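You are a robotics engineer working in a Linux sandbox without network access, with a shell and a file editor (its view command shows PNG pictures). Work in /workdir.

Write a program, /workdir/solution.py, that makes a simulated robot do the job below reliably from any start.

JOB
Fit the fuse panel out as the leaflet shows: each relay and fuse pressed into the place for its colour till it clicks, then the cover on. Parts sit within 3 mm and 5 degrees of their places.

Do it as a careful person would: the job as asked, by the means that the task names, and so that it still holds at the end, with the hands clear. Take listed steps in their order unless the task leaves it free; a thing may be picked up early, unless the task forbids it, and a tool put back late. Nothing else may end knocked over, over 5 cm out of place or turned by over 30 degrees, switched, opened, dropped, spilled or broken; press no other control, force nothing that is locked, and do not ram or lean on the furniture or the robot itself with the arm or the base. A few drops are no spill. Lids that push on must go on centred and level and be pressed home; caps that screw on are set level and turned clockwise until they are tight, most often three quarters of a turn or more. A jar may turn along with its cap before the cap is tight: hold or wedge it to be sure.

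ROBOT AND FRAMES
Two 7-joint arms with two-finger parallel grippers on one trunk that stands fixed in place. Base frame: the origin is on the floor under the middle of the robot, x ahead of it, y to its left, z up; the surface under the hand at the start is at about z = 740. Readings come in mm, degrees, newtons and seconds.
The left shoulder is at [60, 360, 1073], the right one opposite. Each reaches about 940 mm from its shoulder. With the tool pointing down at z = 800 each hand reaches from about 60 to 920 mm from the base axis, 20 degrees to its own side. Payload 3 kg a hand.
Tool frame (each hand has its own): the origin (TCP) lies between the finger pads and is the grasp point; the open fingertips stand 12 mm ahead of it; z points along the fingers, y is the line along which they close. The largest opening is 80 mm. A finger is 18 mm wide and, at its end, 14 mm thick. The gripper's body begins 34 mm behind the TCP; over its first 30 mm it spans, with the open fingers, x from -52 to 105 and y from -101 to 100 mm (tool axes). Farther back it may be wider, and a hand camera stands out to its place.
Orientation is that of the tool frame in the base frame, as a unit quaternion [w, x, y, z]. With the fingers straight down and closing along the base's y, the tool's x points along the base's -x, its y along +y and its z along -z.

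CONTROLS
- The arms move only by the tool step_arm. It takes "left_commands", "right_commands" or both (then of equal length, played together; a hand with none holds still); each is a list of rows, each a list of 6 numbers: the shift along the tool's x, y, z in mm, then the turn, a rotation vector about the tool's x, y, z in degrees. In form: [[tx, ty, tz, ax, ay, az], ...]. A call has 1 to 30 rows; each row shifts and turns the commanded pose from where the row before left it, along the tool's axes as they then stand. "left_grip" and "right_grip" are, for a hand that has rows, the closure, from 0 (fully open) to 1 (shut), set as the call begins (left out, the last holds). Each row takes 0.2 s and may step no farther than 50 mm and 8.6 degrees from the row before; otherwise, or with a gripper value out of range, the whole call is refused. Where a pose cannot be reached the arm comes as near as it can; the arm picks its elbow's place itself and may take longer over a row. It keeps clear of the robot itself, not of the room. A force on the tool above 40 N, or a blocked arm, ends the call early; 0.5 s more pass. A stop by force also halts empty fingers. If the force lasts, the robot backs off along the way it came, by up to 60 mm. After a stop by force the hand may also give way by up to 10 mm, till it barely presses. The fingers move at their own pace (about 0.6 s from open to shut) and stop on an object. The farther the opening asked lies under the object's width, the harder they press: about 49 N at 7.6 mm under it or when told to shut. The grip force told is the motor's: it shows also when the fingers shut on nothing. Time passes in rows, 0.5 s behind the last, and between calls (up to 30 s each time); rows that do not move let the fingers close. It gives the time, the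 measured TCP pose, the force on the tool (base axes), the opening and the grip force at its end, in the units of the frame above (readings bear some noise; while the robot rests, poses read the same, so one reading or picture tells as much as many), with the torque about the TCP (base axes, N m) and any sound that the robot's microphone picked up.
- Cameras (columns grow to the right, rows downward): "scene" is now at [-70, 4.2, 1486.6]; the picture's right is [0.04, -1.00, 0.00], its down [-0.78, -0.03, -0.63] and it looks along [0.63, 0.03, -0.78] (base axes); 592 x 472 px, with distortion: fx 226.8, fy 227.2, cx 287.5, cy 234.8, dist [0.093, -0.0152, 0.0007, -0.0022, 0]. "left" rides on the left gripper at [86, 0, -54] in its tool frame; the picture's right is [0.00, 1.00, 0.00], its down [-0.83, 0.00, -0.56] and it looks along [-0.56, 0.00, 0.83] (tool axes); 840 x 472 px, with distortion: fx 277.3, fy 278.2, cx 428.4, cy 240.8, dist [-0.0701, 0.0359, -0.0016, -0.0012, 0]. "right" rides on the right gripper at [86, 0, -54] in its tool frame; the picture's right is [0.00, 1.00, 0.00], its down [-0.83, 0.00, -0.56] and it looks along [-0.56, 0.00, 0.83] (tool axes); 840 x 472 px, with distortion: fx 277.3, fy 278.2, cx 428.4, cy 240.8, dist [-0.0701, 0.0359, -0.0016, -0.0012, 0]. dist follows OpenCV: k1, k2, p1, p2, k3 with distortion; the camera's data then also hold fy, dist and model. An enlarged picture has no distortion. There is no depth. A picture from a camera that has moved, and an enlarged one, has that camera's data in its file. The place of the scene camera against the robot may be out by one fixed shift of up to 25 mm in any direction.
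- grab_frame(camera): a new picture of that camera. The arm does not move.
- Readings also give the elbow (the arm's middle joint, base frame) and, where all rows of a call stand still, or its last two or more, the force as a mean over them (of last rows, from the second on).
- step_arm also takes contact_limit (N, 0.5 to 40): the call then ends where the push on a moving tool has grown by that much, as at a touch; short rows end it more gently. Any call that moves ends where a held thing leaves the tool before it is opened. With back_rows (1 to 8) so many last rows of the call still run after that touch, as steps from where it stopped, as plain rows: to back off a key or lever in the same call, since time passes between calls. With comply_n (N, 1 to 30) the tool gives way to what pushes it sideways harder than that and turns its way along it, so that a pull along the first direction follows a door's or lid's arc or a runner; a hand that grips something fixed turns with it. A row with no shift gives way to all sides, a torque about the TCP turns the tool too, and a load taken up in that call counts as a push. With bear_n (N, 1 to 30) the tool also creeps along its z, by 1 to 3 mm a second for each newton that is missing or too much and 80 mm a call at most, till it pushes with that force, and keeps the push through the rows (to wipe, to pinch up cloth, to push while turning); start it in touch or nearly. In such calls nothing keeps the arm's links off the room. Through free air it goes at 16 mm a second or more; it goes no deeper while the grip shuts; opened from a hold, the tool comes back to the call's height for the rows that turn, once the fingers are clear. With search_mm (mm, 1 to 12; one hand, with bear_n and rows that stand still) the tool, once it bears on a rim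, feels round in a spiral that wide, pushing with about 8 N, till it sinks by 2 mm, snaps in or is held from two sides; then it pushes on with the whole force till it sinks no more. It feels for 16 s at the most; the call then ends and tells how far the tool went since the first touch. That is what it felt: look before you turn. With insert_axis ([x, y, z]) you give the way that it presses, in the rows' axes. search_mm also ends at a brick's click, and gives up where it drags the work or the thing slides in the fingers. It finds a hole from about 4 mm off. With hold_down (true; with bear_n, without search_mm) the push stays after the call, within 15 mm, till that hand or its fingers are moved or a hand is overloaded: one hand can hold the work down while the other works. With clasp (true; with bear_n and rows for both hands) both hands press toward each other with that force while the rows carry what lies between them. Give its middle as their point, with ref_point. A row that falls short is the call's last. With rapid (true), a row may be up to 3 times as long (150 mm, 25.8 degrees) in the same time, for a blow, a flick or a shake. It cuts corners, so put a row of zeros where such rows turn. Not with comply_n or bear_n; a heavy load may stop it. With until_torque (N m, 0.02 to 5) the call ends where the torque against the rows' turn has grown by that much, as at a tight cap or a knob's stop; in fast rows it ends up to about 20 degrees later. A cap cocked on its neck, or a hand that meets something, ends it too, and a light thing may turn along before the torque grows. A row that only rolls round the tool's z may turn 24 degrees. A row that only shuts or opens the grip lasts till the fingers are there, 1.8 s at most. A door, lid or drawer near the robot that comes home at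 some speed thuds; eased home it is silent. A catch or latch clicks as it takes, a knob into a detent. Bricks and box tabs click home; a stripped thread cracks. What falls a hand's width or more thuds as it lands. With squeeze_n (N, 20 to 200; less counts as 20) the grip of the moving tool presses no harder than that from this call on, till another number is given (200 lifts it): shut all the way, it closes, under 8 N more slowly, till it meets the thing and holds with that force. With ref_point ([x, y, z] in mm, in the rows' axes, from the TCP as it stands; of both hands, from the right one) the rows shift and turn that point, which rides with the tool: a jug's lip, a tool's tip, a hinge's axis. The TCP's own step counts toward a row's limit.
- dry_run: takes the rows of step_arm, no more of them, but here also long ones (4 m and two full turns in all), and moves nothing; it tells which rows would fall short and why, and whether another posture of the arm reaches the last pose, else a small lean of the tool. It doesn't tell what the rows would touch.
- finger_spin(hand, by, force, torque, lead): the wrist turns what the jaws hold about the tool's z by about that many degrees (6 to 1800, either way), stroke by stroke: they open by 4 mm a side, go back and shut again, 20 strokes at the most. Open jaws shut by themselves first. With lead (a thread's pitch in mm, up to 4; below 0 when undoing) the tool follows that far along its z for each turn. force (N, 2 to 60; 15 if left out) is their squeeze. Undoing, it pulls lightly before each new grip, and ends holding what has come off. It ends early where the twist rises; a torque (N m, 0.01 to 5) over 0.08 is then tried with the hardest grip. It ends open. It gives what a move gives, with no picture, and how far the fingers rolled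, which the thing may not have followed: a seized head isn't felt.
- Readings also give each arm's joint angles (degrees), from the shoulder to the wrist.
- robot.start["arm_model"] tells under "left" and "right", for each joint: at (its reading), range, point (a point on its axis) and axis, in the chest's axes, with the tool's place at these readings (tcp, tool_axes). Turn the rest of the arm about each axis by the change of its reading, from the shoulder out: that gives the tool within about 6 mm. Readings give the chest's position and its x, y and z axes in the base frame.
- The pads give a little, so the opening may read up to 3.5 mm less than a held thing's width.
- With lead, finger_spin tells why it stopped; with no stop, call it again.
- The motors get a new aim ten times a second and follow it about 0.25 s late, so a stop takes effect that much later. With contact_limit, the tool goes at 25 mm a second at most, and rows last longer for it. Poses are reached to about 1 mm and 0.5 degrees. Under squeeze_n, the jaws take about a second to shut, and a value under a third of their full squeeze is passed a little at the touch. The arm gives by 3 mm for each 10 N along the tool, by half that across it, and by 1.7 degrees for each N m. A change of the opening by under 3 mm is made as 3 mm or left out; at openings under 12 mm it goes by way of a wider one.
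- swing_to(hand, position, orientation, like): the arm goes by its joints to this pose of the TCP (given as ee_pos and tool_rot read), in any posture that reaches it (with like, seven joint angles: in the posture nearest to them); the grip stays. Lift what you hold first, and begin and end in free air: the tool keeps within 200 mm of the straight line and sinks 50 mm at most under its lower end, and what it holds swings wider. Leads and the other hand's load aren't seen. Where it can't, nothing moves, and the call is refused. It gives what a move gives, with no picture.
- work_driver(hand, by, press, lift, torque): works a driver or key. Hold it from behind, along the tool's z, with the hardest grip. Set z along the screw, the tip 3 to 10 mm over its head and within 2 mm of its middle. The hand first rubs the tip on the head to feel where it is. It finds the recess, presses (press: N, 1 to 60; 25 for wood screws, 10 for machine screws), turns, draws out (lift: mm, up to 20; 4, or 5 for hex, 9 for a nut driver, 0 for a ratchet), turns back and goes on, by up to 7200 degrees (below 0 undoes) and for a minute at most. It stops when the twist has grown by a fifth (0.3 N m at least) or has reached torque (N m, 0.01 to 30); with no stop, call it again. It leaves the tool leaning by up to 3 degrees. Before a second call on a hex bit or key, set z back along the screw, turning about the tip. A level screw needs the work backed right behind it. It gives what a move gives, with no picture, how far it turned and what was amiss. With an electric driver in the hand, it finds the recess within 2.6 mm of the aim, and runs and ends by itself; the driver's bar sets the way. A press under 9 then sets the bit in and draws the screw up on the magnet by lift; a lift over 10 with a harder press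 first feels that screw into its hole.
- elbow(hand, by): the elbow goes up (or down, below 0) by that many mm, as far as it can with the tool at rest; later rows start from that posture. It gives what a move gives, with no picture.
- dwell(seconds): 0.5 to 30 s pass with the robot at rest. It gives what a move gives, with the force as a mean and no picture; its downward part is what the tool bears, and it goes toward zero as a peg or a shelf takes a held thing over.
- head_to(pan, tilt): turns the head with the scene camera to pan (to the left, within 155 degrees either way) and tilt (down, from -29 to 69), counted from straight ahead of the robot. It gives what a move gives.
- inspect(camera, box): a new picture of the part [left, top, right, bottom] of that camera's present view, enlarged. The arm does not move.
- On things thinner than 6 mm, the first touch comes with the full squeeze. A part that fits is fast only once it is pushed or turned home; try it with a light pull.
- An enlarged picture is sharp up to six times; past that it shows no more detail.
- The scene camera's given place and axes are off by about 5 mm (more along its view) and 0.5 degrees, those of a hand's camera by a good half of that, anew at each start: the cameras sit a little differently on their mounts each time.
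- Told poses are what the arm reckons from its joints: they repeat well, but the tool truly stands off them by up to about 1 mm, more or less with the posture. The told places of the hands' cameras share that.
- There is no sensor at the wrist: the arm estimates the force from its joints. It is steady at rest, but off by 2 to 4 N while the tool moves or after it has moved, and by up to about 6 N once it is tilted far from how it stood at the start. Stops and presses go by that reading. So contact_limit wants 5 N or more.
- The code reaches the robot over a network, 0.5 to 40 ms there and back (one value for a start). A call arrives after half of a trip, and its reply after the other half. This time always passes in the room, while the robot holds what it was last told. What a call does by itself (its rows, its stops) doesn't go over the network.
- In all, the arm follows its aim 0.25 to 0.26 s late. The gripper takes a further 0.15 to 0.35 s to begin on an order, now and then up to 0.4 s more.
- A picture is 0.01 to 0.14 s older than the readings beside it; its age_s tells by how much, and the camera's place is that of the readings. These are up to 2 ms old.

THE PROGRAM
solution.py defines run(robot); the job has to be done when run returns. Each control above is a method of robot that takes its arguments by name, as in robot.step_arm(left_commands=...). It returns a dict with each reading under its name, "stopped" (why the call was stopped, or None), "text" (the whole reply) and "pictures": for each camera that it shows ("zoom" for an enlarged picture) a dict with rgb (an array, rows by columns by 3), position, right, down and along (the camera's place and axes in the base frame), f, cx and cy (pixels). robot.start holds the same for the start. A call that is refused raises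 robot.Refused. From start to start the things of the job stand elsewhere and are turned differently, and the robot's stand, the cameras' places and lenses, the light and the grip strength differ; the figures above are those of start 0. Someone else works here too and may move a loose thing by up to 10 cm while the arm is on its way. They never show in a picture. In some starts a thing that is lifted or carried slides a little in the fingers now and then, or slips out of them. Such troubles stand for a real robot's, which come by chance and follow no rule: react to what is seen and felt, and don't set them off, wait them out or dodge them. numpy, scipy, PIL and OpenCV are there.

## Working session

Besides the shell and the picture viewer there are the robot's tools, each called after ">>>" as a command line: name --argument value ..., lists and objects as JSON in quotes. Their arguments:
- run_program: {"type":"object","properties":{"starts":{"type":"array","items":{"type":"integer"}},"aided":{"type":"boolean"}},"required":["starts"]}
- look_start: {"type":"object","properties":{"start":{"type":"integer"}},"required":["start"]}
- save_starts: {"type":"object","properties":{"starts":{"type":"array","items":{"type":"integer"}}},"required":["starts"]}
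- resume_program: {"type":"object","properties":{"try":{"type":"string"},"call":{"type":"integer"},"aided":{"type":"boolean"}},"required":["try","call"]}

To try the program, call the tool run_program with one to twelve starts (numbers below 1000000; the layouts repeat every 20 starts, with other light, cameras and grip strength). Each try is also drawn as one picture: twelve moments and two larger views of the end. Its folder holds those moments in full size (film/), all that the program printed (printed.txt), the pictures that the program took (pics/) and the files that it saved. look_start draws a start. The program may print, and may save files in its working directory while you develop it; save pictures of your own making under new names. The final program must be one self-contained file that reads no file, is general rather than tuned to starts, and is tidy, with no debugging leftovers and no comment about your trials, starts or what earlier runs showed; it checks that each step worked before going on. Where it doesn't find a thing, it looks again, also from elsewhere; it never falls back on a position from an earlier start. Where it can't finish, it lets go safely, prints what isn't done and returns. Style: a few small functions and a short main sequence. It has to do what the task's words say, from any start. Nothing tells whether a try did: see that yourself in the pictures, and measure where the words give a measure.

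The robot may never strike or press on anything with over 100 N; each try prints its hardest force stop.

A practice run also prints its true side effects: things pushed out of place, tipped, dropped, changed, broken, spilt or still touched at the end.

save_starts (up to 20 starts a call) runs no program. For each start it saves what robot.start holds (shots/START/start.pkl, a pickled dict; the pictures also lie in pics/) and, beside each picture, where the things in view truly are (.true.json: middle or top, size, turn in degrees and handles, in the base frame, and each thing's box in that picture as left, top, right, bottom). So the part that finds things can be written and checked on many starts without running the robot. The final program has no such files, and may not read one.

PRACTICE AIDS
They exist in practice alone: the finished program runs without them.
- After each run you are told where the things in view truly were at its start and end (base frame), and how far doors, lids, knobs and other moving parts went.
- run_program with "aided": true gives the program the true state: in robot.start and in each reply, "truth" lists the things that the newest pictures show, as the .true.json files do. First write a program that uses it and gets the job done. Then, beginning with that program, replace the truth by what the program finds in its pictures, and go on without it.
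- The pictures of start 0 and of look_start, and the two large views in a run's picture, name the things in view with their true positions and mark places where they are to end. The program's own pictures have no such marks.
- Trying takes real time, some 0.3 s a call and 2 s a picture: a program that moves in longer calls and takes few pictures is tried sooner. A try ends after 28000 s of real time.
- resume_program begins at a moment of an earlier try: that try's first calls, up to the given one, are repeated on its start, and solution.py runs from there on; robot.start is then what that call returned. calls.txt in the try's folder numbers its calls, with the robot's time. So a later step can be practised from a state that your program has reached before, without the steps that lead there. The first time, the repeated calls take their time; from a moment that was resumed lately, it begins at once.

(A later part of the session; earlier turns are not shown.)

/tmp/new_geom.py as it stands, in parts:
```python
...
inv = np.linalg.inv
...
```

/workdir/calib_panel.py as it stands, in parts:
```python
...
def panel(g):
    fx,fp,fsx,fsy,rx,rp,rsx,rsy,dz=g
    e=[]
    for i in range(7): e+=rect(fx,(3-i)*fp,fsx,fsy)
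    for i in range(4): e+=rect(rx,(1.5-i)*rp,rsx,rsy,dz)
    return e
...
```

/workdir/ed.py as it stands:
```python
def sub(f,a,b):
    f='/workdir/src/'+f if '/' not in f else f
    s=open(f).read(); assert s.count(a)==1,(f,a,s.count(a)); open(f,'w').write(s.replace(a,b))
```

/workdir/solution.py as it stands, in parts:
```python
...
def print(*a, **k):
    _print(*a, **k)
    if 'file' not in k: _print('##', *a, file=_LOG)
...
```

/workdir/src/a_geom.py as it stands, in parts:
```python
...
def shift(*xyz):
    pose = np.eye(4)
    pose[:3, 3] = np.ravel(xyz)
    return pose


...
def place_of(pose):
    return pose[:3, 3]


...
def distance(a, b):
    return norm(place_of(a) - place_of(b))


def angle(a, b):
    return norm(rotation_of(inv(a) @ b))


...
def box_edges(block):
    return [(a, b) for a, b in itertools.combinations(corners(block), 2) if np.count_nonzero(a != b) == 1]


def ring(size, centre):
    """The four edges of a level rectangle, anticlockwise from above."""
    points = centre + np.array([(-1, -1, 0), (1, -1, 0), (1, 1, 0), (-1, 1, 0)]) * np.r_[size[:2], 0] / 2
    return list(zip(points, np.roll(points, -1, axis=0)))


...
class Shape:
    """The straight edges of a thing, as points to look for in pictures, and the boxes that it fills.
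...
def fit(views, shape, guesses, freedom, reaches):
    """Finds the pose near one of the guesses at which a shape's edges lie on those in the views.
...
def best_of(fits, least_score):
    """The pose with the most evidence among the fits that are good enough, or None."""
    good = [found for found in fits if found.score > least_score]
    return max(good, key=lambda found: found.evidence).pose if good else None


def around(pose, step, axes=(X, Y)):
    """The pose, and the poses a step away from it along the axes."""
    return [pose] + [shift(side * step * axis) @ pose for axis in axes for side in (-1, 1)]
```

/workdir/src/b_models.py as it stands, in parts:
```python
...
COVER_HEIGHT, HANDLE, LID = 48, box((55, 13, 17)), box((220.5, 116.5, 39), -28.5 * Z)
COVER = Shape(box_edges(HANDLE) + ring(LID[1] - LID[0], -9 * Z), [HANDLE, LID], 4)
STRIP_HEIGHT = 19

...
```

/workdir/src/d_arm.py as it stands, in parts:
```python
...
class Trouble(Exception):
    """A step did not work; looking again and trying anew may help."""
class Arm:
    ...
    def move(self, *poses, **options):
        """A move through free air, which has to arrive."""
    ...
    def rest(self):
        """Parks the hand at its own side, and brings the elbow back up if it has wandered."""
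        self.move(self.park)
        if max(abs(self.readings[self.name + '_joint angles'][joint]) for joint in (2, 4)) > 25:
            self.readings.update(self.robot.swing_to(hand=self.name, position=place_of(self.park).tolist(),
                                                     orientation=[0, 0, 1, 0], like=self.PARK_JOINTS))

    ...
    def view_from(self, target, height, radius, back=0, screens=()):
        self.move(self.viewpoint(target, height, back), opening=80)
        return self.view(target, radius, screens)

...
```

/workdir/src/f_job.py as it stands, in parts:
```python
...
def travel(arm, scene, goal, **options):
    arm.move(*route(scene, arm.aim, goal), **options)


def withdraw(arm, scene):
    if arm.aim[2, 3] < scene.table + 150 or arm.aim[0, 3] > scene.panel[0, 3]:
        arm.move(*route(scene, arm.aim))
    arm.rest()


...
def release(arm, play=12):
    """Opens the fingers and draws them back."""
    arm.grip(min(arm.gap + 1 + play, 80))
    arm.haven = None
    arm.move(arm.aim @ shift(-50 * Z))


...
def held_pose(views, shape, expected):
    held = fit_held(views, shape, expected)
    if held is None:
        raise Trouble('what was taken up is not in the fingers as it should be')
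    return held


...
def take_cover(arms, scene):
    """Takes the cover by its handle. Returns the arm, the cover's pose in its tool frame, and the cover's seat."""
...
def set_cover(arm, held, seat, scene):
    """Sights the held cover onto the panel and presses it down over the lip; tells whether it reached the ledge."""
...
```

```bash
cd /workdir && cat src/f_job.py; cat z_dev.txt
```

```text
# ---------------------------------------------------------------- looking round

def locate_panel(arms):
    """Finds the panel from afar and then measures it from close by."""
    for x, y in ((650, 50), (650, -50), (500, 250), (500, -250), (800, 200), (800, -200)):
        arm = arms[y < 0]
        panel = find_panel(arm.view_from(np.array([x, y, 740]), 400, 210), 740)
        if panel is not None:
            view = arm.view_from(place_of(panel), 210, 75)
            panel = best_of([fit([view], PANEL, around(panel, 3), [5, 5, 8, 0, 0, 2], [5, 3, 2, 1, 1, 0.7])], 0.6)
        arm.rest()
        if panel is not None:
            return panel
    raise Trouble('the panel was not found')


def survey(arms, scene, attempt=0):
    """Looks over the whole bench, from other places at each attempt, and notes where things are."""
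    views, (back, aside) = [], ((0, 0), (120, -70), (50, 60), (180, -120))[attempt % 4]
    seated = [body_of(part) for part in scene.seated.values()]
    for arm in arms:
        for ahead in (-180, 130):
            target = np.array([scene.panel[0, 3] + ahead, scene.panel[1, 3] + arm.side * (260 + aside), scene.table])
            views.append(arm.view_from(target, 400, 205, back if ahead > 0 else back // 3, seated))
        arm.rest()
    leaflet = find_leaflet(views, scene.table)
    scene.leaflet = scene.leaflet if leaflet is None else leaflet
    if scene.leaflet is None:
        raise Trouble('the leaflet was not found')
    for view in views:
        view.screens.append(Body(scene.leaflet, LEAFLET.boxes))
    scene.slots = scene.slots or read_slots(arms, scene, attempt)
    scene.strips = find_strips(views, scene.table)
    scene.cover, scene.loose = None, []
    scene.cover = find_cover(views, scene.table, scene.obstacles())
    scene.loose = find_parts(views, scene)


def read_slots(arms, scene, attempt):
    drawing = apply(scene.leaflet, DRAWING_MIDDLE)
    arm = arms[int(drawing[1] < 0)]
    slots = read_leaflet(arm.view_from(drawing, 230 + 25 * (attempt % 4), 65, back=200), scene.leaflet)
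    arm.rest()
    if slots is None:
        raise Trouble('the leaflet could not be read')
    return slots


# ---------------------------------------------------------------- handling the parts

def route(scene, start, goal=None):
    """The poses on a way over the bench: up, back from the leaflet, across, forward and down."""
    def way_out(pose):
        raised = shift(max(scene.table + 150 - pose[2, 3], 0) * Z) @ pose
        return [raised, shift(min(scene.panel[0, 3] - pose[0, 3], 0) * X) @ raised]

    poses = [start] + way_out(start) + ([] if goal is None else way_out(goal)[::-1] + [goal])
    return [pose for before, pose in zip(poses, poses[1:]) if not np.allclose(before, pose)] or poses[-1:]


def travel(arm, scene, goal, **options):
    arm.move(*route(scene, arm.aim, goal), **options)


def withdraw(arm, scene):
    if arm.aim[2, 3] < scene.table + 150 or arm.aim[0, 3] > scene.panel[0, 3]:
        arm.move(*route(scene, arm.aim))
    arm.rest()


def look_closely(arm, scene, part):
    """Measures a loose part from where the hand hovers, and from one side too unless it lies flat."""
    views = [arm.view(place_of(part.pose), 42)]
    pose = fit_lying(views[0], part, scene.floor_at(place_of(part.pose)))
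    if pose is None:
        aside = arm.aim[:3, 1] * (-1 if arm.aim[0, 1] > 0 else 1)
        arm.move(shift(60 * aside + 20 * Z) @ arm.aim)
        views.append(arm.view(place_of(part.pose), 42))
        pose = fit_anyhow(views, part)
    if pose is None:
        raise Trouble(f'the {part.colour} {part.kind.name} is not where it was')
    seen = face_up(part._replace(pose=pose))
    seen = seen._replace(colour=true_colour(views[0], seen))
    scene.loose = [other for other in scene.loose if other is not part] + [seen]
    return seen


def approach(arms, fitters, scene, part):
    """Hovers over a loose part and measures it with the arm that is to take it. Returns the part and the grasp."""
    looked = None
    for _ in range(4):
        grasp = choose_grasp(arms, fitters, part, scene)
        if grasp is None and looked:
            break
        arm = grasp.arm if grasp else arms[int(part.pose[1, 3] < 0)]
        hover = grasp.pose @ shift(-75 * Z) if grasp else arm.viewpoint(place_of(part.pose), 180, 80)
        if not arm.other.parked:
            withdraw(arm.other, scene)
        opening = grasp.opening if grasp else 80
        if distance(arm.aim, hover) > 90 or angle(arm.aim, hover) > 15:
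            travel(arm, scene, hover, opening=opening)
        elif distance(arm.aim, hover) > 10:
            arm.move(hover, opening=opening)
        if arm is looked:
            return part, grasp
        part, looked = look_closely(arm, scene, part), arm
    raise Trouble(f'no grasp fits the {part.colour} {part.kind.name}')


def take(grasp):
    """Goes down to a grasp, closes the fingers and checks that they hold the right width."""
    arm = grasp.arm
    arm.move(grasp.pose @ shift(-22 * Z), opening=grasp.opening, step=20)
    if arm.play([grasp.pose], step=5, contact_limit=12) and distance(arm.pose, grasp.pose) > 2.5:
        raise Trouble('the fingers met something on the way down')
    arm.grip(0)
    if not (6 if grasp.purpose == 'move' else grasp.width - 3.6) < arm.gap < grasp.width + 1.5:
        raise Trouble(f'the fingers closed on {arm.gap} mm instead of {grasp.width:.0f} mm')
    arm.haven = grasp.pose


def release(arm, play=12):
    """Opens the fingers and draws them back."""
    arm.grip(min(arm.gap + 1 + play, 80))
    arm.haven = None
    arm.move(arm.aim @ shift(-50 * Z))


def lay_down(arm, pose, scene):
    travel(arm, scene, shift(15 * Z) @ pose, step=35)
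    arm.play([pose], step=4, contact_limit=8)
    release(arm)


def pick_up(arms, fitters, scene, colour):
    """Takes up a part of this colour; one that lies badly is first laid somewhere better. Returns it with its grasp."""
    for _ in range(5):
        alike = [part for part in scene.loose if lookalikes(part.colour) == lookalikes(colour)]
        if not alike:
            break
        part, grasp = approach(arms, fitters, scene, next((part for part in alike if part.colour == colour), alike[0]))
        if part.colour != colour:
            continue
        pose, lying = laying_place(grasp, fitters, part, scene) if grasp.purpose == 'move' else (None, None)
        take(grasp)
        scene.loose = [other for other in scene.loose if other is not part]
        grasp.arm.move(shift(30 * Z) @ grasp.arm.aim, step=15)
        if lying is None:
            return part, grasp
        lay_down(grasp.arm, pose, scene)
        scene.loose.insert(0, lying)
    raise Trouble(f'no {colour} part could be taken up')


def held_pose(views, shape, expected):
    held = fit_held(views, shape, expected)
    if held is None:
        raise Trouble('what was taken up is not in the fingers as it should be')
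    return held


def hand_over(giver, held, kind, scene):
    """Passes the held part to the other hand, which takes it by its head."""
    taker, way_round = giver.other, turn(90 * (1 - giver.side) * Z)
    meeting = shift(430, 0, scene.table + 150) @ turn(45 * giver.side * X) @ DOWN
    travel(giver, scene, meeting @ way_round @ inv(held), step=35)
    held = held_pose([giver.own_view(place_of(held), 28)], kind.shape, held)
    opening = kind.size[1] + (13 if kind is FUSE else 9)
    poses = [giver.pose @ held @ way_round @ HEAD_GRIP @ shift(-short * Z) for short in (0, 1.5, 3, 4.5)]
    pose = next((pose for pose in poses if clearance(hand(pose, opening), [hand(giver.pose, giver.gap)]) > 1), None)
    if pose is None:
        raise Trouble(f'the {kind.name} has slid too far to be passed on')
    taker.move(pose @ shift(-70 * Z), opening=opening)
    take(Grasp(0, 'press', taker, pose, kind.size[1], opening))
    spot = next(free_spots(taker, scene, scene.obstacles()), place_of(giver.haven))
    taker.haven = shift(spot + kind.tip * Z) @ DOWN @ HEAD_GRIP
    release(giver, 14)
    giver.rest()


# ---------------------------------------------------------------- pressing things home

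STIFFNESS, PUSH, SIDE_PUSH = 2.3, 36, 10
WIGGLES = [side * axis for axis in (X, Y, X) for side in (1, -1) for _ in range(3)]


def line_up(arm, goal, height):
    """Brings the tool down to a height over the goal in small steps, each making up for the last one's miss."""
    for above in (height + 5, height + 2.5, height):
        arm.play([arm.aim @ inv(arm.pose) @ shift(above * Z) @ goal])


def press_home(arm, foot, seat, mouth):
    """Pushes the held thing down until it clicks, and tells whether it did.

    Its foot, a point in the tool frame, is steered toward the seat, and wiggled once it sinks no more. Where it
    bears hard while still more than mouth over the seat, it has missed the opening.
    """
    rest, wiggles, heights = arm.force, iter(WIGGLES), []
    while len(heights) < 50:
        force, miss = arm.force - rest, seat - apply(arm.pose, foot)
        lag, push = place_of(arm.aim) - place_of(arm.pose), max(force[2], 0)
        heights.append(-miss[2])
        stuck = push > PUSH - 7 and np.ptp(heights[-3:]) < 0.3
        wiggle = next(wiggles, None) if stuck else 0
        print('   p', (-miss).round(2), force.round(1), lag.round(1), wiggle, file=_LOG)
        if wiggle is None or heights[-1] < -2.5 or (push > 20 and heights[-1] > mouth):
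            return False
        sink, load = np.clip((PUSH - norm(arm.force)) / STIFFNESS, -1, 2.5), min(push / 12, 1)
        wanted = np.clip((miss + wiggle) * push / 2, -SIDE_PUSH, SIDE_PUSH)
        skew = (lag + force / STIFFNESS) / (abs(lag[2]) + 3)
        aside = (1 - load) * miss + load * ((wanted + force) / STIFFNESS + skew * sink)
        arm.play([shift(*aside[:2], -sink) @ arm.aim])
        if arm.clicked:
            print('   CLICK', (apply(arm.pose, foot) - seat).round(2), (arm.force - rest).round(1), len(heights), file=_LOG)
            return True
    return False


def ease_off(arm):
    """Takes the load off the arm, so that the hand stays put when its fingers open."""
    arm.play([arm.pose])


def sight_panel(arm, views, load, scene):
    """The panel's pose as views in the tool frame show it, past the body that the hand holds."""
    for view in views:
        view.screens += [load, *(Body(inv(arm.pose) @ part.pose, part.kind.shape.boxes) for part in scene.seated.values())]
    guesses = [inv(arm.pose) @ guess for guess in around(scene.panel, 2)]
    found = best_of([fit(views, PANEL, guesses, [3, 3, 3, 0.3, 0.3, 0.7], [4, 3, 2, 1, 0.7, 0.5])], 0.4)
    return scene.panel if found is None else arm.pose @ found


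def insert(arm, slot, scene):
    """Sights the held part onto its socket and presses it in."""
    kind, held = slot.kind, inv(HEAD_GRIP)
    pins = kind.tip - kind.size[2] / 2
    for attempt in range(3):
        hover = shift((pins + SOCKET_DEPTH + 5) * Z) @ scene.seat(slot).pose @ inv(held)
        if attempt == 0:
            travel(arm, scene, hover, step=35)
        else:
            arm.move(hover, step=8)
        views = [arm.own_view(place_of(held), 25), arm.own_view(apply(held, 8 * Z), 45)]
        held = held_pose(views[:1], kind.end_on, held)
        seat = sight_panel(arm, views, Body(held, kind.shape.boxes), scene) @ inv(scene.panel) @ scene.seat(slot).pose
        goal, foot = seat @ inv(held), kind.size[2] / 2 * Z
        print('   held', place_of(held), rotation_of(held), 'seat', place_of(seat) - place_of(scene.seat(slot).pose), file=_LOG)
        if clearance(hand(goal, kind.size[1]), scene.obstacles()) < 0:
            raise Trouble(f'the {kind.name} has slid too far to be pressed in')
        line_up(arm, goal, pins + 0.5)
        if press_home(arm, apply(held, foot), apply(seat, foot), SOCKET_DEPTH + 2.5):
            return
    raise Trouble(f'the {slot.colour} {kind.name} did not click home')


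def fit_part(arms, number, scene):
    slot = scene.slots[number]
    fitters = [arm for arm in arms if arm.reaches(scene.seat(slot).pose @ HEAD_GRIP)]
    part, grasp = pick_up(arms, fitters, scene, slot.colour)
    arm = grasp.arm
    if grasp.purpose == 'pass':
        hand_over(arm, inv(grasp.pose) @ part.pose, slot.kind, scene)
        arm = arm.other
    insert(arm, slot, scene)
    scene.seated[number] = scene.seat(slot)
    ease_off(arm)
    release(arm, 5)
    withdraw(arm, scene)


# ---------------------------------------------------------------- the cover

def take_cover(arms, scene):
    """Takes the cover by its handle. Returns the arm, the cover's pose in its tool frame, and the cover's seat."""
    if scene.cover is None:
        raise Trouble('the cover was not found')
    grasp, seat = choose_cover_grasp(arms, scene)
    arm = grasp.arm
    travel(arm, scene, grasp.pose @ shift(-90 * Z), opening=60)
    view = arm.view(place_of(scene.cover), 110)
    cover = best_of([fit([view], COVER, around(scene.cover, 4), [4, 4, 0.5, 0, 0, 3], [5, 3, 2, 1.5, 1, 1])], 0.35)
    if cover is None:
        raise Trouble('the cover is not where it was')
    take(grasp._replace(pose=cover @ inv(scene.cover) @ grasp.pose))
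    scene.cover = None
    return arm, inv(arm.pose) @ cover, seat


def set_cover(arm, held, seat, scene):
    """Sights the held cover onto the panel and presses it down over the lip; tells whether it reached the ledge."""
    views = [arm.own_view(place_of(held), radius) for radius in (110, 35)]
    held = held_pose(views, COVER, held)
    goal = sight_panel(arm, views, Body(held, [HANDLE]), scene) @ inv(scene.panel) @ seat @ inv(held)
    arm.move(shift(16 * Z) @ goal, step=8)
    line_up(arm, goal, 6)
    arm.play([arm.aim], bear_n=25, search_mm=4)
    ease_off(arm)
    arm.play([shift(-10 * Z) @ arm.aim], step=4)
    ease_off(arm)
    print('   cover', place_of(held), place_of(arm.pose) - place_of(goal), file=_LOG)
    return arm.pose[2, 3] < goal[2, 3] + 1.2


def fit_cover(arms, scene):
    arm, held, seat = take_cover(arms, scene)
    arm.move(shift(70 * Z) @ arm.aim, step=12)
    hover = shift(40 * Z) @ seat @ inv(held)
    travel(arm, scene, hover, step=25)
    for _ in range(3):
        if set_cover(arm, held, seat, scene):
            release(arm)
            return check_cover(arm, seat, scene)
        arm.move(shift(30 * Z) @ arm.aim, hover, step=8)
    raise Trouble('the cover did not go down onto its ledge')


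def check_cover(arm, seat, scene):
    view = arm.view_from(place_of(scene.panel), 240, 95)
    found = fit([view], COVER, around(seat, 3), [3, 3, 3, 2, 2, 2], [4, 3, 2, 1, 1])
    print('   check', found.score, place_of(found.pose) - place_of(seat), angle(found.pose, seat), file=_LOG)


# ---------------------------------------------------------------- the job

SETBACKS = 16


def get_ready(robot):
    readings = dict(robot.start)
    arms = [Arm(robot, readings, name) for name in ('left', 'right')]
    arms[0].other, arms[1].other = arms[::-1]
    return arms


def work(arms, scene, attempt):
    """Does what is left of the job."""
    for arm in arms:
        if arm.camera is CAMERA:
            arm.rest()
            arm.calibrate()
    if scene.panel is None:
        scene.panel = locate_panel(arms)
    survey(arms, scene, attempt)
    for number, slot in enumerate(scene.slots):
        if number not in scene.seated:
            fit_part(arms, number, scene)
    fit_cover(arms, scene)


def let_go(arms, scene):
    """Frees both hands and parks them. What a hand still holds is set down first."""
    for arm in sorted(arms, key=lambda arm: arm.haven is not None):
        arm.aim = arm.pose
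        with suppress(Trouble, arm.robot.Refused):
            if arm.haven is not None and arm.gap > 3:
                lay_down(arm, arm.haven, scene)
            elif not arm.parked:
                release(arm)
        with suppress(Trouble, arm.robot.Refused):
            withdraw(arm, scene)


def run(robot):
    arms, scene = get_ready(robot), Scene()
    for attempt in range(SETBACKS):
        try:
            work(arms, scene, attempt)
            return
        except (Trouble, robot.Refused) as trouble:
            print(f'Setback: {trouble}.')
        finally:
            let_go(arms, scene)
    left = [f'{slot.colour} {slot.kind.name}' for slot in scene.open_slots()] if scene.slots else ['all parts']
    print('Not fitted: ' + ', '.join([*left, 'the cover']) + '.')


# ================= DEV ONLY
import pickle as _pk, traceback as _tb, time as _time
np.set_printoptions(precision=2, suppress=True, linewidth=200)
_LOG = open('log.txt', 'w')
def _log(*a): print(*a, file=_LOG); _LOG.flush()
_print = print
def print(*a, **k):
    _print(*a, **k)
    if 'file' not in k: _print('##', *a, file=_LOG)
class _Robot:
    def __init__(s, r): s._r, s.n, s.start, s.Refused, s.last, s.pics = r, 0, r.start, r.Refused, r.start, {}
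    def __getattr__(s, name):
        def call(**k):
            r = getattr(s._r, name)(**k); s.n += 1
            h = 'left' if 'left_commands' in k or k.get('hand') == 'left' or k.get('camera') == 'left' else 'right'
            opts = {a: (len(b) if a.endswith('commands') else round(b, 2) if isinstance(b, float) else b) for a, b in k.items() if a not in ('like', 'orientation')}
            if h + '_ee_pos' in r:
                s.last = r
                ex = [l for l in r['text'].split('\n') if l and not l.startswith(('left', 'right', 'chest', 'head', 'clock', 'truth'))]
                _log(s.n, 't%.0f' % r['clock'], name[:5], *[f'{a.replace("_commands","")}={b}' for a, b in opts.items()], '->', r[h + '_ee_pos'], 'F', r[h + '_wrist_force'], 'gap', r[h + '_finger_gap'], 'q', np.round(r[h + '_joint angles']).astype(int).tolist(), r['stopped'] or '', ex or '')
            else:
                _log(s.n, name, opts, r['text'][:300] if name == 'dry_run' else '')
            return r
        return call
_VIEWS = []
def _wrap(name, show):
    f = globals()[name]
    def g(*a, **k):
        t = _time.process_time(); r = f(*a, **k); _log('   >', name, show(r, *a), '%.1fs' % (_time.process_time() - t)); return r
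    globals()[name] = g
_wrap('best_of', lambda r, fits, least: ' '.join('%.2f/%d' % (f.score, f.evidence) for f in fits) + ' ' + str(None if r is None else place_of(r)))
_wrap('choose_grasp', lambda r, *a: r and '%s %s cost %.1f w %.1f op %.1f %s lean %.0f' % (r.purpose, r.arm.name, r.cost, r.width, r.opening, place_of(r.pose), np.degrees(np.arccos(min(1, -r.pose[2, 2])))))
_wrap('find_parts', lambda r, *a: ' '.join('%s%s' % (p.colour, place_of(p.pose).round()) for p in r))
_wrap('calibrated_camera', lambda r, *a: None if r is None else (place_of(r), rotation_of(inv(CAMERA) @ r)))
_picture = Arm.picture
def _pic(self, target, radius):
    p = _picture(self, target, radius)
    _VIEWS.append(dict(n=self.robot.n, hand=self.name, tool=self.pose, camera=self.camera, gap=self.gap, f=p['f'], cx=p['cx'], cy=p['cy'], target=target))
    return p
Arm.picture = _pic
_run = run
def run(robot):
    try: _run(_Robot(robot))
    except Exception: print(_tb.format_exc())
    _pk.dump(_VIEWS, open('views.pkl', 'wb'))
```

```bash
cd /workdir && cat t_cov2.py; cat ed.py; cat S.py; ls runs
```

```text
from S import *
lid=ring(LID[1]-LID[0],-9*Z)
SH={'old':COVER,'a':Shape(box_edges(HANDLE)+lid,[HANDLE,LID],np.array([4,1.5,4])),'b':Shape(box_edges(HANDLE)+[e for e in box_edges(HANDLE) if e[0][1]!=e[1][1]]*5+lid,[HANDLE,LID],4)}
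for run in ('021_start0','022_start0','023_start1'):
    R=runviews(run); ks=[k for k in R if 13<R[k][0]['gap']<15][-2:]
    V=[View(R[n][1],R[n][0]['camera'],[fingers(np.eye(4),R[n][0]['gap']+1)]) for n in ks]
    base=shift(0,0,4.2)@frame(X,-Z)
    for name,sh in SH.items():
        F=sorted([fit(V,sh,[shift(x,0,0)@base],[4,.7,4,.7,6,.7],[3,2,1.2,.8,.5,.5]) for x in range(-12,13,2)],key=lambda f:-f.score); D=[]
        for f in F:
            if all(distance(f.pose,g.pose)>.8 for g in D): D.append(f)
        print(run,name,' | '.join('%.2f %.1f %.1f'%(f.score,f.pose[0,3],f.pose[2,3]) for f in D[:4]))
def sub(f,a,b):
    f='/workdir/src/'+f if '/' not in f else f
    s=open(f).read(); assert s.count(a)==1,(f,a,s.count(a)); open(f,'w').write(s.replace(a,b))
import glob,pickle,time
for f in sorted(glob.glob('/workdir/src/*.py')): exec(compile(open(f).read(),f,'exec'))
from dev import data,montage,load
CAL=pickle.load(open('/workdir/cal.pkl','rb'))
def toolT(t):
    M=np.eye(4); M[:3,:3]=t[1]; M[:3,3]=t[0]; return M
def dview(d,s):
    x=CAL[s,d['hand']]; M=toolT(d['tool'])
    return View(d,M@nudge(CAMERA,x[:6]),[hand(M,d['gap'])._replace(boxes=hand(M,d['gap']).boxes[:6])])
def draw(view,shape,pose,im=None,col=(255,0,255),r=1):
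    im=view.rgb.astype(np.uint8).copy() if im is None else im
    for u in view.project(find_edges(view,shape,pose,1)[0]): cv2.circle(im,(int(round(u[0])),int(round(u[1]))),r,col,-1)
    return im
def runviews(run):
    """(meta, picture) for each picture of a dev run."""
    V=pickle.load(open(f'/workdir/runs/{run}/views.pkl','rb'))
    F=sorted(glob.glob(f'/workdir/runs/{run}/pics/*_zoom.png'),key=lambda f:int(f.split('/')[-1].split('_')[0]))[-len(V):]
    return {v['n']:(v,load(f[:-4])) for v,f in zip(V,F)}
def big(view,shape,pose,reach=1,k=3,crop=None):
    im=cv2.resize(view.rgb,None,fx=k,fy=k,interpolation=cv2.INTER_CUBIC).clip(0,255).astype(np.uint8)
    p,n,o,c=find_edges(view,shape,pose,reach); u=view.project(p)
    for a,b,cc in zip(u,u+n*o[:,None],c):
        cv2.circle(im,tuple(((a+.5)*k).astype(int)),2,(255,0,255),-1)
        if cc>4: cv2.circle(im,tuple(((b+.5)*k).astype(int)),1,(255,255,0),-1)
    lo=((u.min(0)-12)*k).clip(0).astype(int); hi=((u.max(0)+12)*k).astype(int)
    return im[lo[1]:hi[1],lo[0]:hi[0]]
002_start0
003_start0
004_start0
005_start0
006_start3
007_start0
007_start1
007_start10
007_start11
007_start12
007_start2
007_start4
007_start5
007_start6
007_start7
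007_start8
007_start9
008_start13
008_start14
008_start15
008_start16
008_start17
008_start18
008_start19
009_start0
010_start0
011_start0
012_start0
013_start0
014_start0
015_start0
016_start0
017_start0
018_start0
019_start0
020_start0
021_start0
022_start0
023_start1
023_start2
023_start3
023_start4
023_start5
023_start6
```

```bash
cd /workdir && cat > /tmp/e.py <<'EOF'
from ed import sub
sub('b_models.py',"""COVER = Shape(box_edges(HANDLE) + ring(LID[1] - LID[0], -9 * Z), [HANDLE, LID], 4)
""","""COVER_EDGES = box_edges(HANDLE) + ring(LID[1] - LID[0], -9 * Z)
HANDLE_ENDS = [(a, b) for a, b in box_edges(HANDLE) if a[1] != b[1]]
COVER, HELD_COVER = (Shape(COVER_EDGES + weight * HANDLE_ENDS, [HANDLE, LID], 4) for weight in (0, 5))
""")
sub('f_job.py',"held = held_pose(views, COVER, held)","held = held_pose(views, HELD_COVER, held)")
sub('f_job.py',"""    if scene.cover is None:
        raise Trouble('the cover was not found')
    grasp, seat""","""    grasp, seat""")
s=open('/workdir/src/f_job.py').read()
a=s.index('def fit_cover'); b=s.index('# ---------------------------------------------------------------- the job')
s=s[:a]+'''def put_cover_on(arms, scene):
    arm, held, seat = take_cover(arms, scene)
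    arm.move(shift(70 * Z) @ arm.aim, step=12)
    hover = shift(40 * Z) @ seat @ inv(held)
    travel(arm, scene, hover, step=25)
    for _ in range(3):
        if set_cover(arm, held, seat, scene):
            release(arm)
            withdraw(arm, scene)
            return
        arm.move(shift(30 * Z) @ arm.aim, hover, step=8)
    raise Trouble('the cover did not go down onto its ledge')


def cover_on_panel(arms, scene):
    """The pose of the cover as it lies on the panel."""
    arm = arms[int(scene.panel[1, 3] < 0)]
    view = arm.view_from(place_of(scene.panel), 240, 95)
    arm.rest()
    guesses = [guess for step in (4, 10) for guess in around(scene.cover_seat, step)]
    cover = best_of([fit([view], COVER, guesses, [5, 5, 4, 3, 3, 3], [6, 4, 3, 2, 1, 1])], 0.4)
    if cover is None:
        raise Trouble('the cover was not found')
    print('   check', place_of(cover) - place_of(scene.cover_seat), angle(cover, scene.cover_seat), file=_LOG)
    return cover


def fit_cover(arms, scene):
    """Puts the cover on, anew if need be, till it is seen to sit square on the panel."""
    for _ in range(3):
        if scene.cover is not None:
            put_cover_on(arms, scene)
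        scene.cover = cover_on_panel(arms, scene)
        if distance(scene.cover, scene.cover_seat) < 4 and angle(scene.cover, scene.cover_seat) < 2.5:
            return
    raise Trouble('the cover does not sit square')


'''+s[b:]
open('/workdir/src/f_job.py','w').write(s)
EOF
python /tmp/e.py && ./build dev && cat pl.py && cat show.py
```

```text
1360 solution.py
import sys,re,glob
# compact push log: python pl.py run [full]
for run in sys.argv[1].split(','):
  for f in sorted(glob.glob(f'/workdir/runs/{run}*/log.txt')):
    print('==',f.split('/')[-2]); P=[]
    for l in open(f):
        l=l.rstrip()
        if l.startswith('   p '): P.append(l)
        elif l.startswith('   held') or l.startswith('   CLICK') or l.startswith('##'):
            if P:
                v=[[float(x) for x in re.findall(r'-?\d+\.?\d*',p)[:6]] for p in P]
                rim=min(v,key=lambda a:abs(a[2]-4.5))
                if len(sys.argv)>2: print('\n'.join(P))
                print('      start',v[0][:3],'at4.5',rim[:2],'F',rim[3:6],'peak',max(a[5] for a in v),'n',len(v),'low',min(a[2] for a in v))
                P=[]
            print(re.sub(r'\s+',' ',l))
import sys,glob
from dev import *
run=glob.glob('/workdir/runs/'+sys.argv[1]+'*')[0]; ns=list(map(int,sys.argv[3:]))
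V=pickle.load(open(run+'/views.pkl','rb'))
F=sorted(glob.glob(run+'/pics/*_zoom.png'),key=lambda f:int(f.split('/')[-1].split('_')[0]))[-len(V):]
M={v['n']:f for v,f in zip(V,F)}
w=int(sys.argv[2])
montage([cv2.imread(M[n])[:,:,::-1] for n in ns],min(len(ns),1280//w),w,names=ns)
```

>>> run_program --starts '[2,3,4,5,6]'

```text
start 2: the program ran to its end; ended at 809 s after 571 calls; force stops 3, the hardest at 47 N; side effects: none; picture: runs/024_start2/film.png
truly, at the start (base frame, mm): fuse panel cover middle [914.0, -299.0, 768.0], turned 26.0 degrees; green blade fuse middle [787.0, -159.0, 744.0], turned 57.0 degrees; red blade fuse middle [768.0, 164.0, 744.0], turned -138.0 degrees; yellow blade fuse middle [552.0, 48.0, 744.0], turned -112.0 degrees; blue blade fuse middle [796.0, 35.0, 744.0], turned 152.0 degrees; yellow blade fuse middle [746.0, 354.0, 744.0], turned -127.0 degrees; orange blade fuse middle [585.0, 158.0, 744.0], turned -121.0 degrees; green blade fuse middle [744.0, 274.0, 744.0], turned -104.0 degrees; white plug-in relay middle [538.0, -377.0, 751.0], turned -153.0 degrees; purple plug-in relay middle [475.0, -200.0, 751.0], turned -51.0 degrees; purple plug-in relay middle [794.0, -458.0, 751.0], turned 53.0 degrees; teal plug-in relay middle [517.0, -69.0, 751.0], turned 59.0 degrees; relay strip middle [635.0, -335.0, 749.0], turned -90.0 degrees; fuse strip middle [665.0, 255.0, 749.0], turned -90.0 degrees
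truly, at the end (base frame, mm): fuse panel cover middle [675.0, -50.0, 792.0], turned 90.0 degrees; green blade fuse middle [653.0, 37.0, 775.0], turned -90.0 degrees; red blade fuse middle [653.0, 8.0, 775.0], turned 90.0 degrees; yellow blade fuse middle [653.0, -21.0, 775.0], turned 90.0 degrees; blue blade fuse middle [653.0, -50.0, 775.0], turned 90.0 degrees; yellow blade fuse middle [653.0, -79.0, 775.0], turned 90.0 degrees; orange blade fuse middle [653.0, -108.0, 775.0], turned 90.0 degrees; green blade fuse middle [653.0, -137.0, 775.0], turned 90.0 degrees; white plug-in relay middle [703.0, 25.0, 778.0], turned -90.0 degrees; purple plug-in relay middle [703.0, -75.0, 778.0], turned -90.0 degrees; purple plug-in relay middle [703.0, -25.0, 779.0], turned -90.0 degrees; teal plug-in relay middle [703.0, -125.0, 778.0], turned 90.0 degrees; relay strip middle [635.0, -335.0, 749.0], turned -90.0 degrees; fuse strip middle [665.0, 255.0, 749.0], turned -90.0 degrees
Setback: the fingers closed on 0.0 mm instead of 34 mm.

start 3: the program ran to its end; ended at 895 s after 609 calls; force stops 2, the hardest at 45 N; side effects: none; picture: runs/024_start3/film.png
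truly, at the start (base frame, mm): fuse panel cover middle [758.0, -380.0, 768.0], turned 23.0 degrees; green blade fuse middle [798.0, 190.0, 744.0], turned -57.0 degrees; red blade fuse middle [740.0, 380.0, 744.0], turned 114.0 degrees; yellow blade fuse middle [731.0, 216.0, 744.0], turned -106.0 degrees; blue blade fuse middle [629.0, 493.0, 744.0], turned -96.0 degrees; yellow blade fuse middle [427.0, 308.0, 744.0], turned 57.0 degrees; orange blade fuse middle [753.0, 30.0, 744.0], turned -160.0 degrees; green blade fuse middle [589.0, 133.0, 748.0], turned 90.0 degrees; white plug-in relay middle [427.0, -414.0, 751.0], turned 23.0 degrees; purple plug-in relay middle [721.0, -156.0, 751.0], turned 10.0 degrees; purple plug-in relay middle [797.0, -228.0, 751.0], turned -158.0 degrees; teal plug-in relay middle [468.0, -303.0, 751.0], turned 3.0 degrees; relay strip middle [585.0, -285.0, 749.0], turned -90.0 degrees; fuse strip middle [615.0, 305.0, 749.0], turned -90.0 degrees
truly, at the end (base frame, mm): fuse panel cover middle [625.0, 0.0, 792.0], turned 90.0 degrees; green blade fuse middle [603.0, 87.0, 775.0], turned 90.0 degrees; red blade fuse middle [603.0, 58.0, 775.0], turned 90.0 degrees; yellow blade fuse middle [603.0, -29.0, 775.0], turned 90.0 degrees; blue blade fuse middle [603.0, 0.0, 775.0], turned 90.0 degrees; yellow blade fuse middle [603.0, 29.0, 775.0], turned 90.0 degrees; orange blade fuse middle [603.0, -58.0, 776.0], turned 90.0 degrees; green blade fuse middle [603.0, -87.0, 775.0], turned 90.0 degrees; white plug-in relay middle [653.0, 75.0, 778.0], turned 90.0 degrees; purple plug-in relay middle [653.0, -25.0, 778.0], turned -90.0 degrees; purple plug-in relay middle [653.0, 25.0, 778.0], turned -90.0 degrees; teal plug-in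 relay middle [653.0, -75.0, 778.0], turned -90.0 degrees; relay strip middle [585.0, -285.0, 749.0], turned -90.0 degrees; fuse strip middle [615.0, 305.0, 749.0], turned -90.0 degrees
Setback: the right arm was stopped: stopped in row 13 (right hand): the held thing left the tool; the commanded pose is now the measured one.
Setback: no grasp fits the white relay.

start 4: the program ran to its end; ended at 777 s after 563 calls; force stops 2, the hardest at 43 N; side effects: none; picture: runs/024_start4/film.png
truly, at the start (base frame, mm): fuse panel cover middle [753.0, -242.0, 768.0], turned 92.0 degrees; green blade fuse middle [795.0, 211.0, 744.0], turned -59.0 degrees; red blade fuse middle [745.0, 288.0, 744.0], turned -160.0 degrees; yellow blade fuse middle [529.0, 476.0, 744.0], turned 97.0 degrees; blue blade fuse middle [684.0, 296.0, 744.0], turned -43.0 degrees; yellow blade fuse middle [756.0, 85.0, 744.0], turned -81.0 degrees; orange blade fuse middle [743.0, 386.0, 744.0], turned 79.0 degrees; green blade fuse middle [429.0, 224.0, 744.0], turned 100.0 degrees; white plug-in relay middle [481.0, -83.0, 751.0], turned 5.0 degrees; purple plug-in relay middle [762.0, -422.0, 751.0], turned 78.0 degrees; purple plug-in relay middle [475.0, -175.0, 751.0], turned 110.0 degrees; teal plug-in relay middle [579.0, -442.0, 751.0], turned 167.0 degrees; fuse strip middle [615.0, 305.0, 749.0], turned -90.0 degrees; relay strip middle [585.0, -285.0, 749.0], turned -90.0 degrees; leaflet middle [938.0, 28.0, 873.0], turned -89.0 degrees
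truly, at the end (base frame, mm): fuse panel cover middle [625.0, 0.0, 792.0], turned 90.0 degrees; green blade fuse middle [602.0, -87.0, 775.0], turned 90.0 degrees; red blade fuse middle [603.0, 58.0, 775.0], turned 90.0 degrees; yellow blade fuse middle [603.0, -29.0, 775.0], turned 90.0 degrees; blue blade fuse middle [603.0, 0.0, 775.0], turned 90.0 degrees; yellow blade fuse middle [603.0, 29.0, 775.0], turned 90.0 degrees; orange blade fuse middle [603.0, -58.0, 775.0], turned 90.0 degrees; green blade fuse middle [603.0, 87.0, 775.0], turned 90.0 degrees; white plug-in relay middle [653.0, 75.0, 778.0], turned -90.0 degrees; purple plug-in relay middle [653.0, -25.0, 778.0], turned -90.0 degrees; purple plug-in relay middle [653.0, 25.0, 779.0], turned -90.0 degrees; teal plug-in relay middle [653.0, -75.0, 778.0], turned -90.0 degrees; relay strip middle [585.0, -285.0, 749.0], turned -90.0 degrees; fuse strip middle [615.0, 305.0, 749.0], turned -90.0 degrees

start 5: the program ran to its end; ended at 831 s after 603 calls; force stops 5, the hardest at 43 N; side effects: none; picture: runs/024_start5/film.png
truly, at the start (base frame, mm): fuse panel cover middle [865.0, -293.0, 768.0], turned 2.0 degrees; green blade fuse middle [651.0, 140.0, 748.0], turned 83.0 degrees; red blade fuse middle [886.0, 297.0, 744.0], turned 68.0 degrees; yellow blade fuse middle [723.0, 301.0, 744.0], turned 85.0 degrees; blue blade fuse middle [774.0, 128.0, 744.0], turned -111.0 degrees; yellow blade fuse middle [493.0, 138.0, 744.0], turned 51.0 degrees; orange blade fuse middle [732.0, 236.0, 744.0], turned -140.0 degrees; green blade fuse middle [581.0, 384.0, 744.0], turned -22.0 degrees; white plug-in relay middle [549.0, -182.0, 751.0], turned -9.0 degrees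; purple plug-in relay middle [716.0, -312.0, 751.0], turned 115.0 degrees; purple plug-in relay middle [800.0, 12.0, 751.0], turned 69.0 degrees; teal plug-in relay middle [504.0, -8.0, 751.0], turned -140.0 degrees; relay strip middle [635.0, -285.0, 749.0], turned -90.0 degrees; fuse strip middle [665.0, 305.0, 749.0], turned -90.0 degrees
truly, at the end (base frame, mm): fuse panel cover middle [675.0, 0.0, 792.0], turned 90.0 degrees; green blade fuse middle [652.0, -87.0, 775.0], turned 90.0 degrees; red blade fuse middle [653.0, 58.0, 775.0], turned 90.0 degrees; yellow blade fuse middle [653.0, 29.0, 775.0], turned 90.0 degrees; blue blade fuse middle [653.0, 0.0, 775.0], turned 90.0 degrees; yellow blade fuse middle [652.0, -29.0, 775.0], turned 90.0 degrees; orange blade fuse middle [653.0, -58.0, 775.0], turned 90.0 degrees; green blade fuse middle [653.0, 87.0, 775.0], turned 90.0 degrees; white plug-in relay middle [703.0, 75.0, 778.0], turned -90.0 degrees; purple plug-in relay middle [703.0, 25.0, 778.0], turned -90.0 degrees; purple plug-in relay middle [703.0, -25.0, 779.0], turned 90.0 degrees; teal plug-in relay middle [703.0, -75.0, 778.0], turned -90.0 degrees; relay strip middle [635.0, -285.0, 749.0], turned -90.0 degrees; fuse strip middle [665.0, 305.0, 749.0], turned -90.0 degrees

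start 6: the program ran to its end; ended at 777 s after 544 calls; force stops 0; side effects: none; picture: runs/024_start6/film.png
truly, at the start (base frame, mm): fuse panel cover middle [754.0, -289.0, 768.0], turned -88.0 degrees; green blade fuse middle [503.0, 77.0, 744.0], turned 110.0 degrees; red blade fuse middle [779.0, 99.0, 744.0], turned -37.0 degrees; yellow blade fuse middle [491.0, 256.0, 744.0], turned -110.0 degrees; blue blade fuse middle [608.0, 437.0, 744.0], turned -56.0 degrees; yellow blade fuse middle [718.0, 237.0, 744.0], turned 164.0 degrees; orange blade fuse middle [560.0, 227.0, 744.0], turned -37.0 degrees; green blade fuse middle [799.0, 316.0, 744.0], turned 7.0 degrees; white plug-in relay middle [664.0, -138.0, 754.0], turned -90.0 degrees; purple plug-in relay middle [558.0, -342.0, 751.0], turned -109.0 degrees; purple plug-in relay middle [804.0, -4.0, 751.0], turned 17.0 degrees; teal plug-in relay middle [618.0, -454.0, 751.0], turned 94.0 degrees; fuse strip middle [665.0, 305.0, 749.0], turned -90.0 degrees; relay strip middle [635.0, -285.0, 749.0], turned -90.0 degrees
truly, at the end (base frame, mm): fuse panel cover middle [675.0, -1.0, 792.0], turned -90.0 degrees; green blade fuse middle [652.0, -87.0, 775.0], turned 90.0 degrees; red blade fuse middle [653.0, 58.0, 775.0], turned 90.0 degrees; yellow blade fuse middle [653.0, 29.0, 775.0], turned 90.0 degrees; blue blade fuse middle [653.0, 0.0, 775.0], turned 90.0 degrees; yellow blade fuse middle [653.0, -29.0, 775.0], turned 90.0 degrees; orange blade fuse middle [653.0, -58.0, 775.0], turned 90.0 degrees; green blade fuse middle [653.0, 87.0, 775.0], turned 90.0 degrees; white plug-in relay middle [703.0, 75.0, 778.0], turned -90.0 degrees; purple plug-in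 relay middle [703.0, -25.0, 778.0], turned -90.0 degrees; purple plug-in relay middle [703.0, 25.0, 778.0], turned -90.0 degrees; teal plug-in relay middle [703.0, -75.0, 778.0], turned -90.0 degrees; relay strip middle [635.0, -285.0, 749.0], turned -90.0 degrees; fuse strip middle [665.0, 305.0, 749.0], turned -90.0 degrees
```

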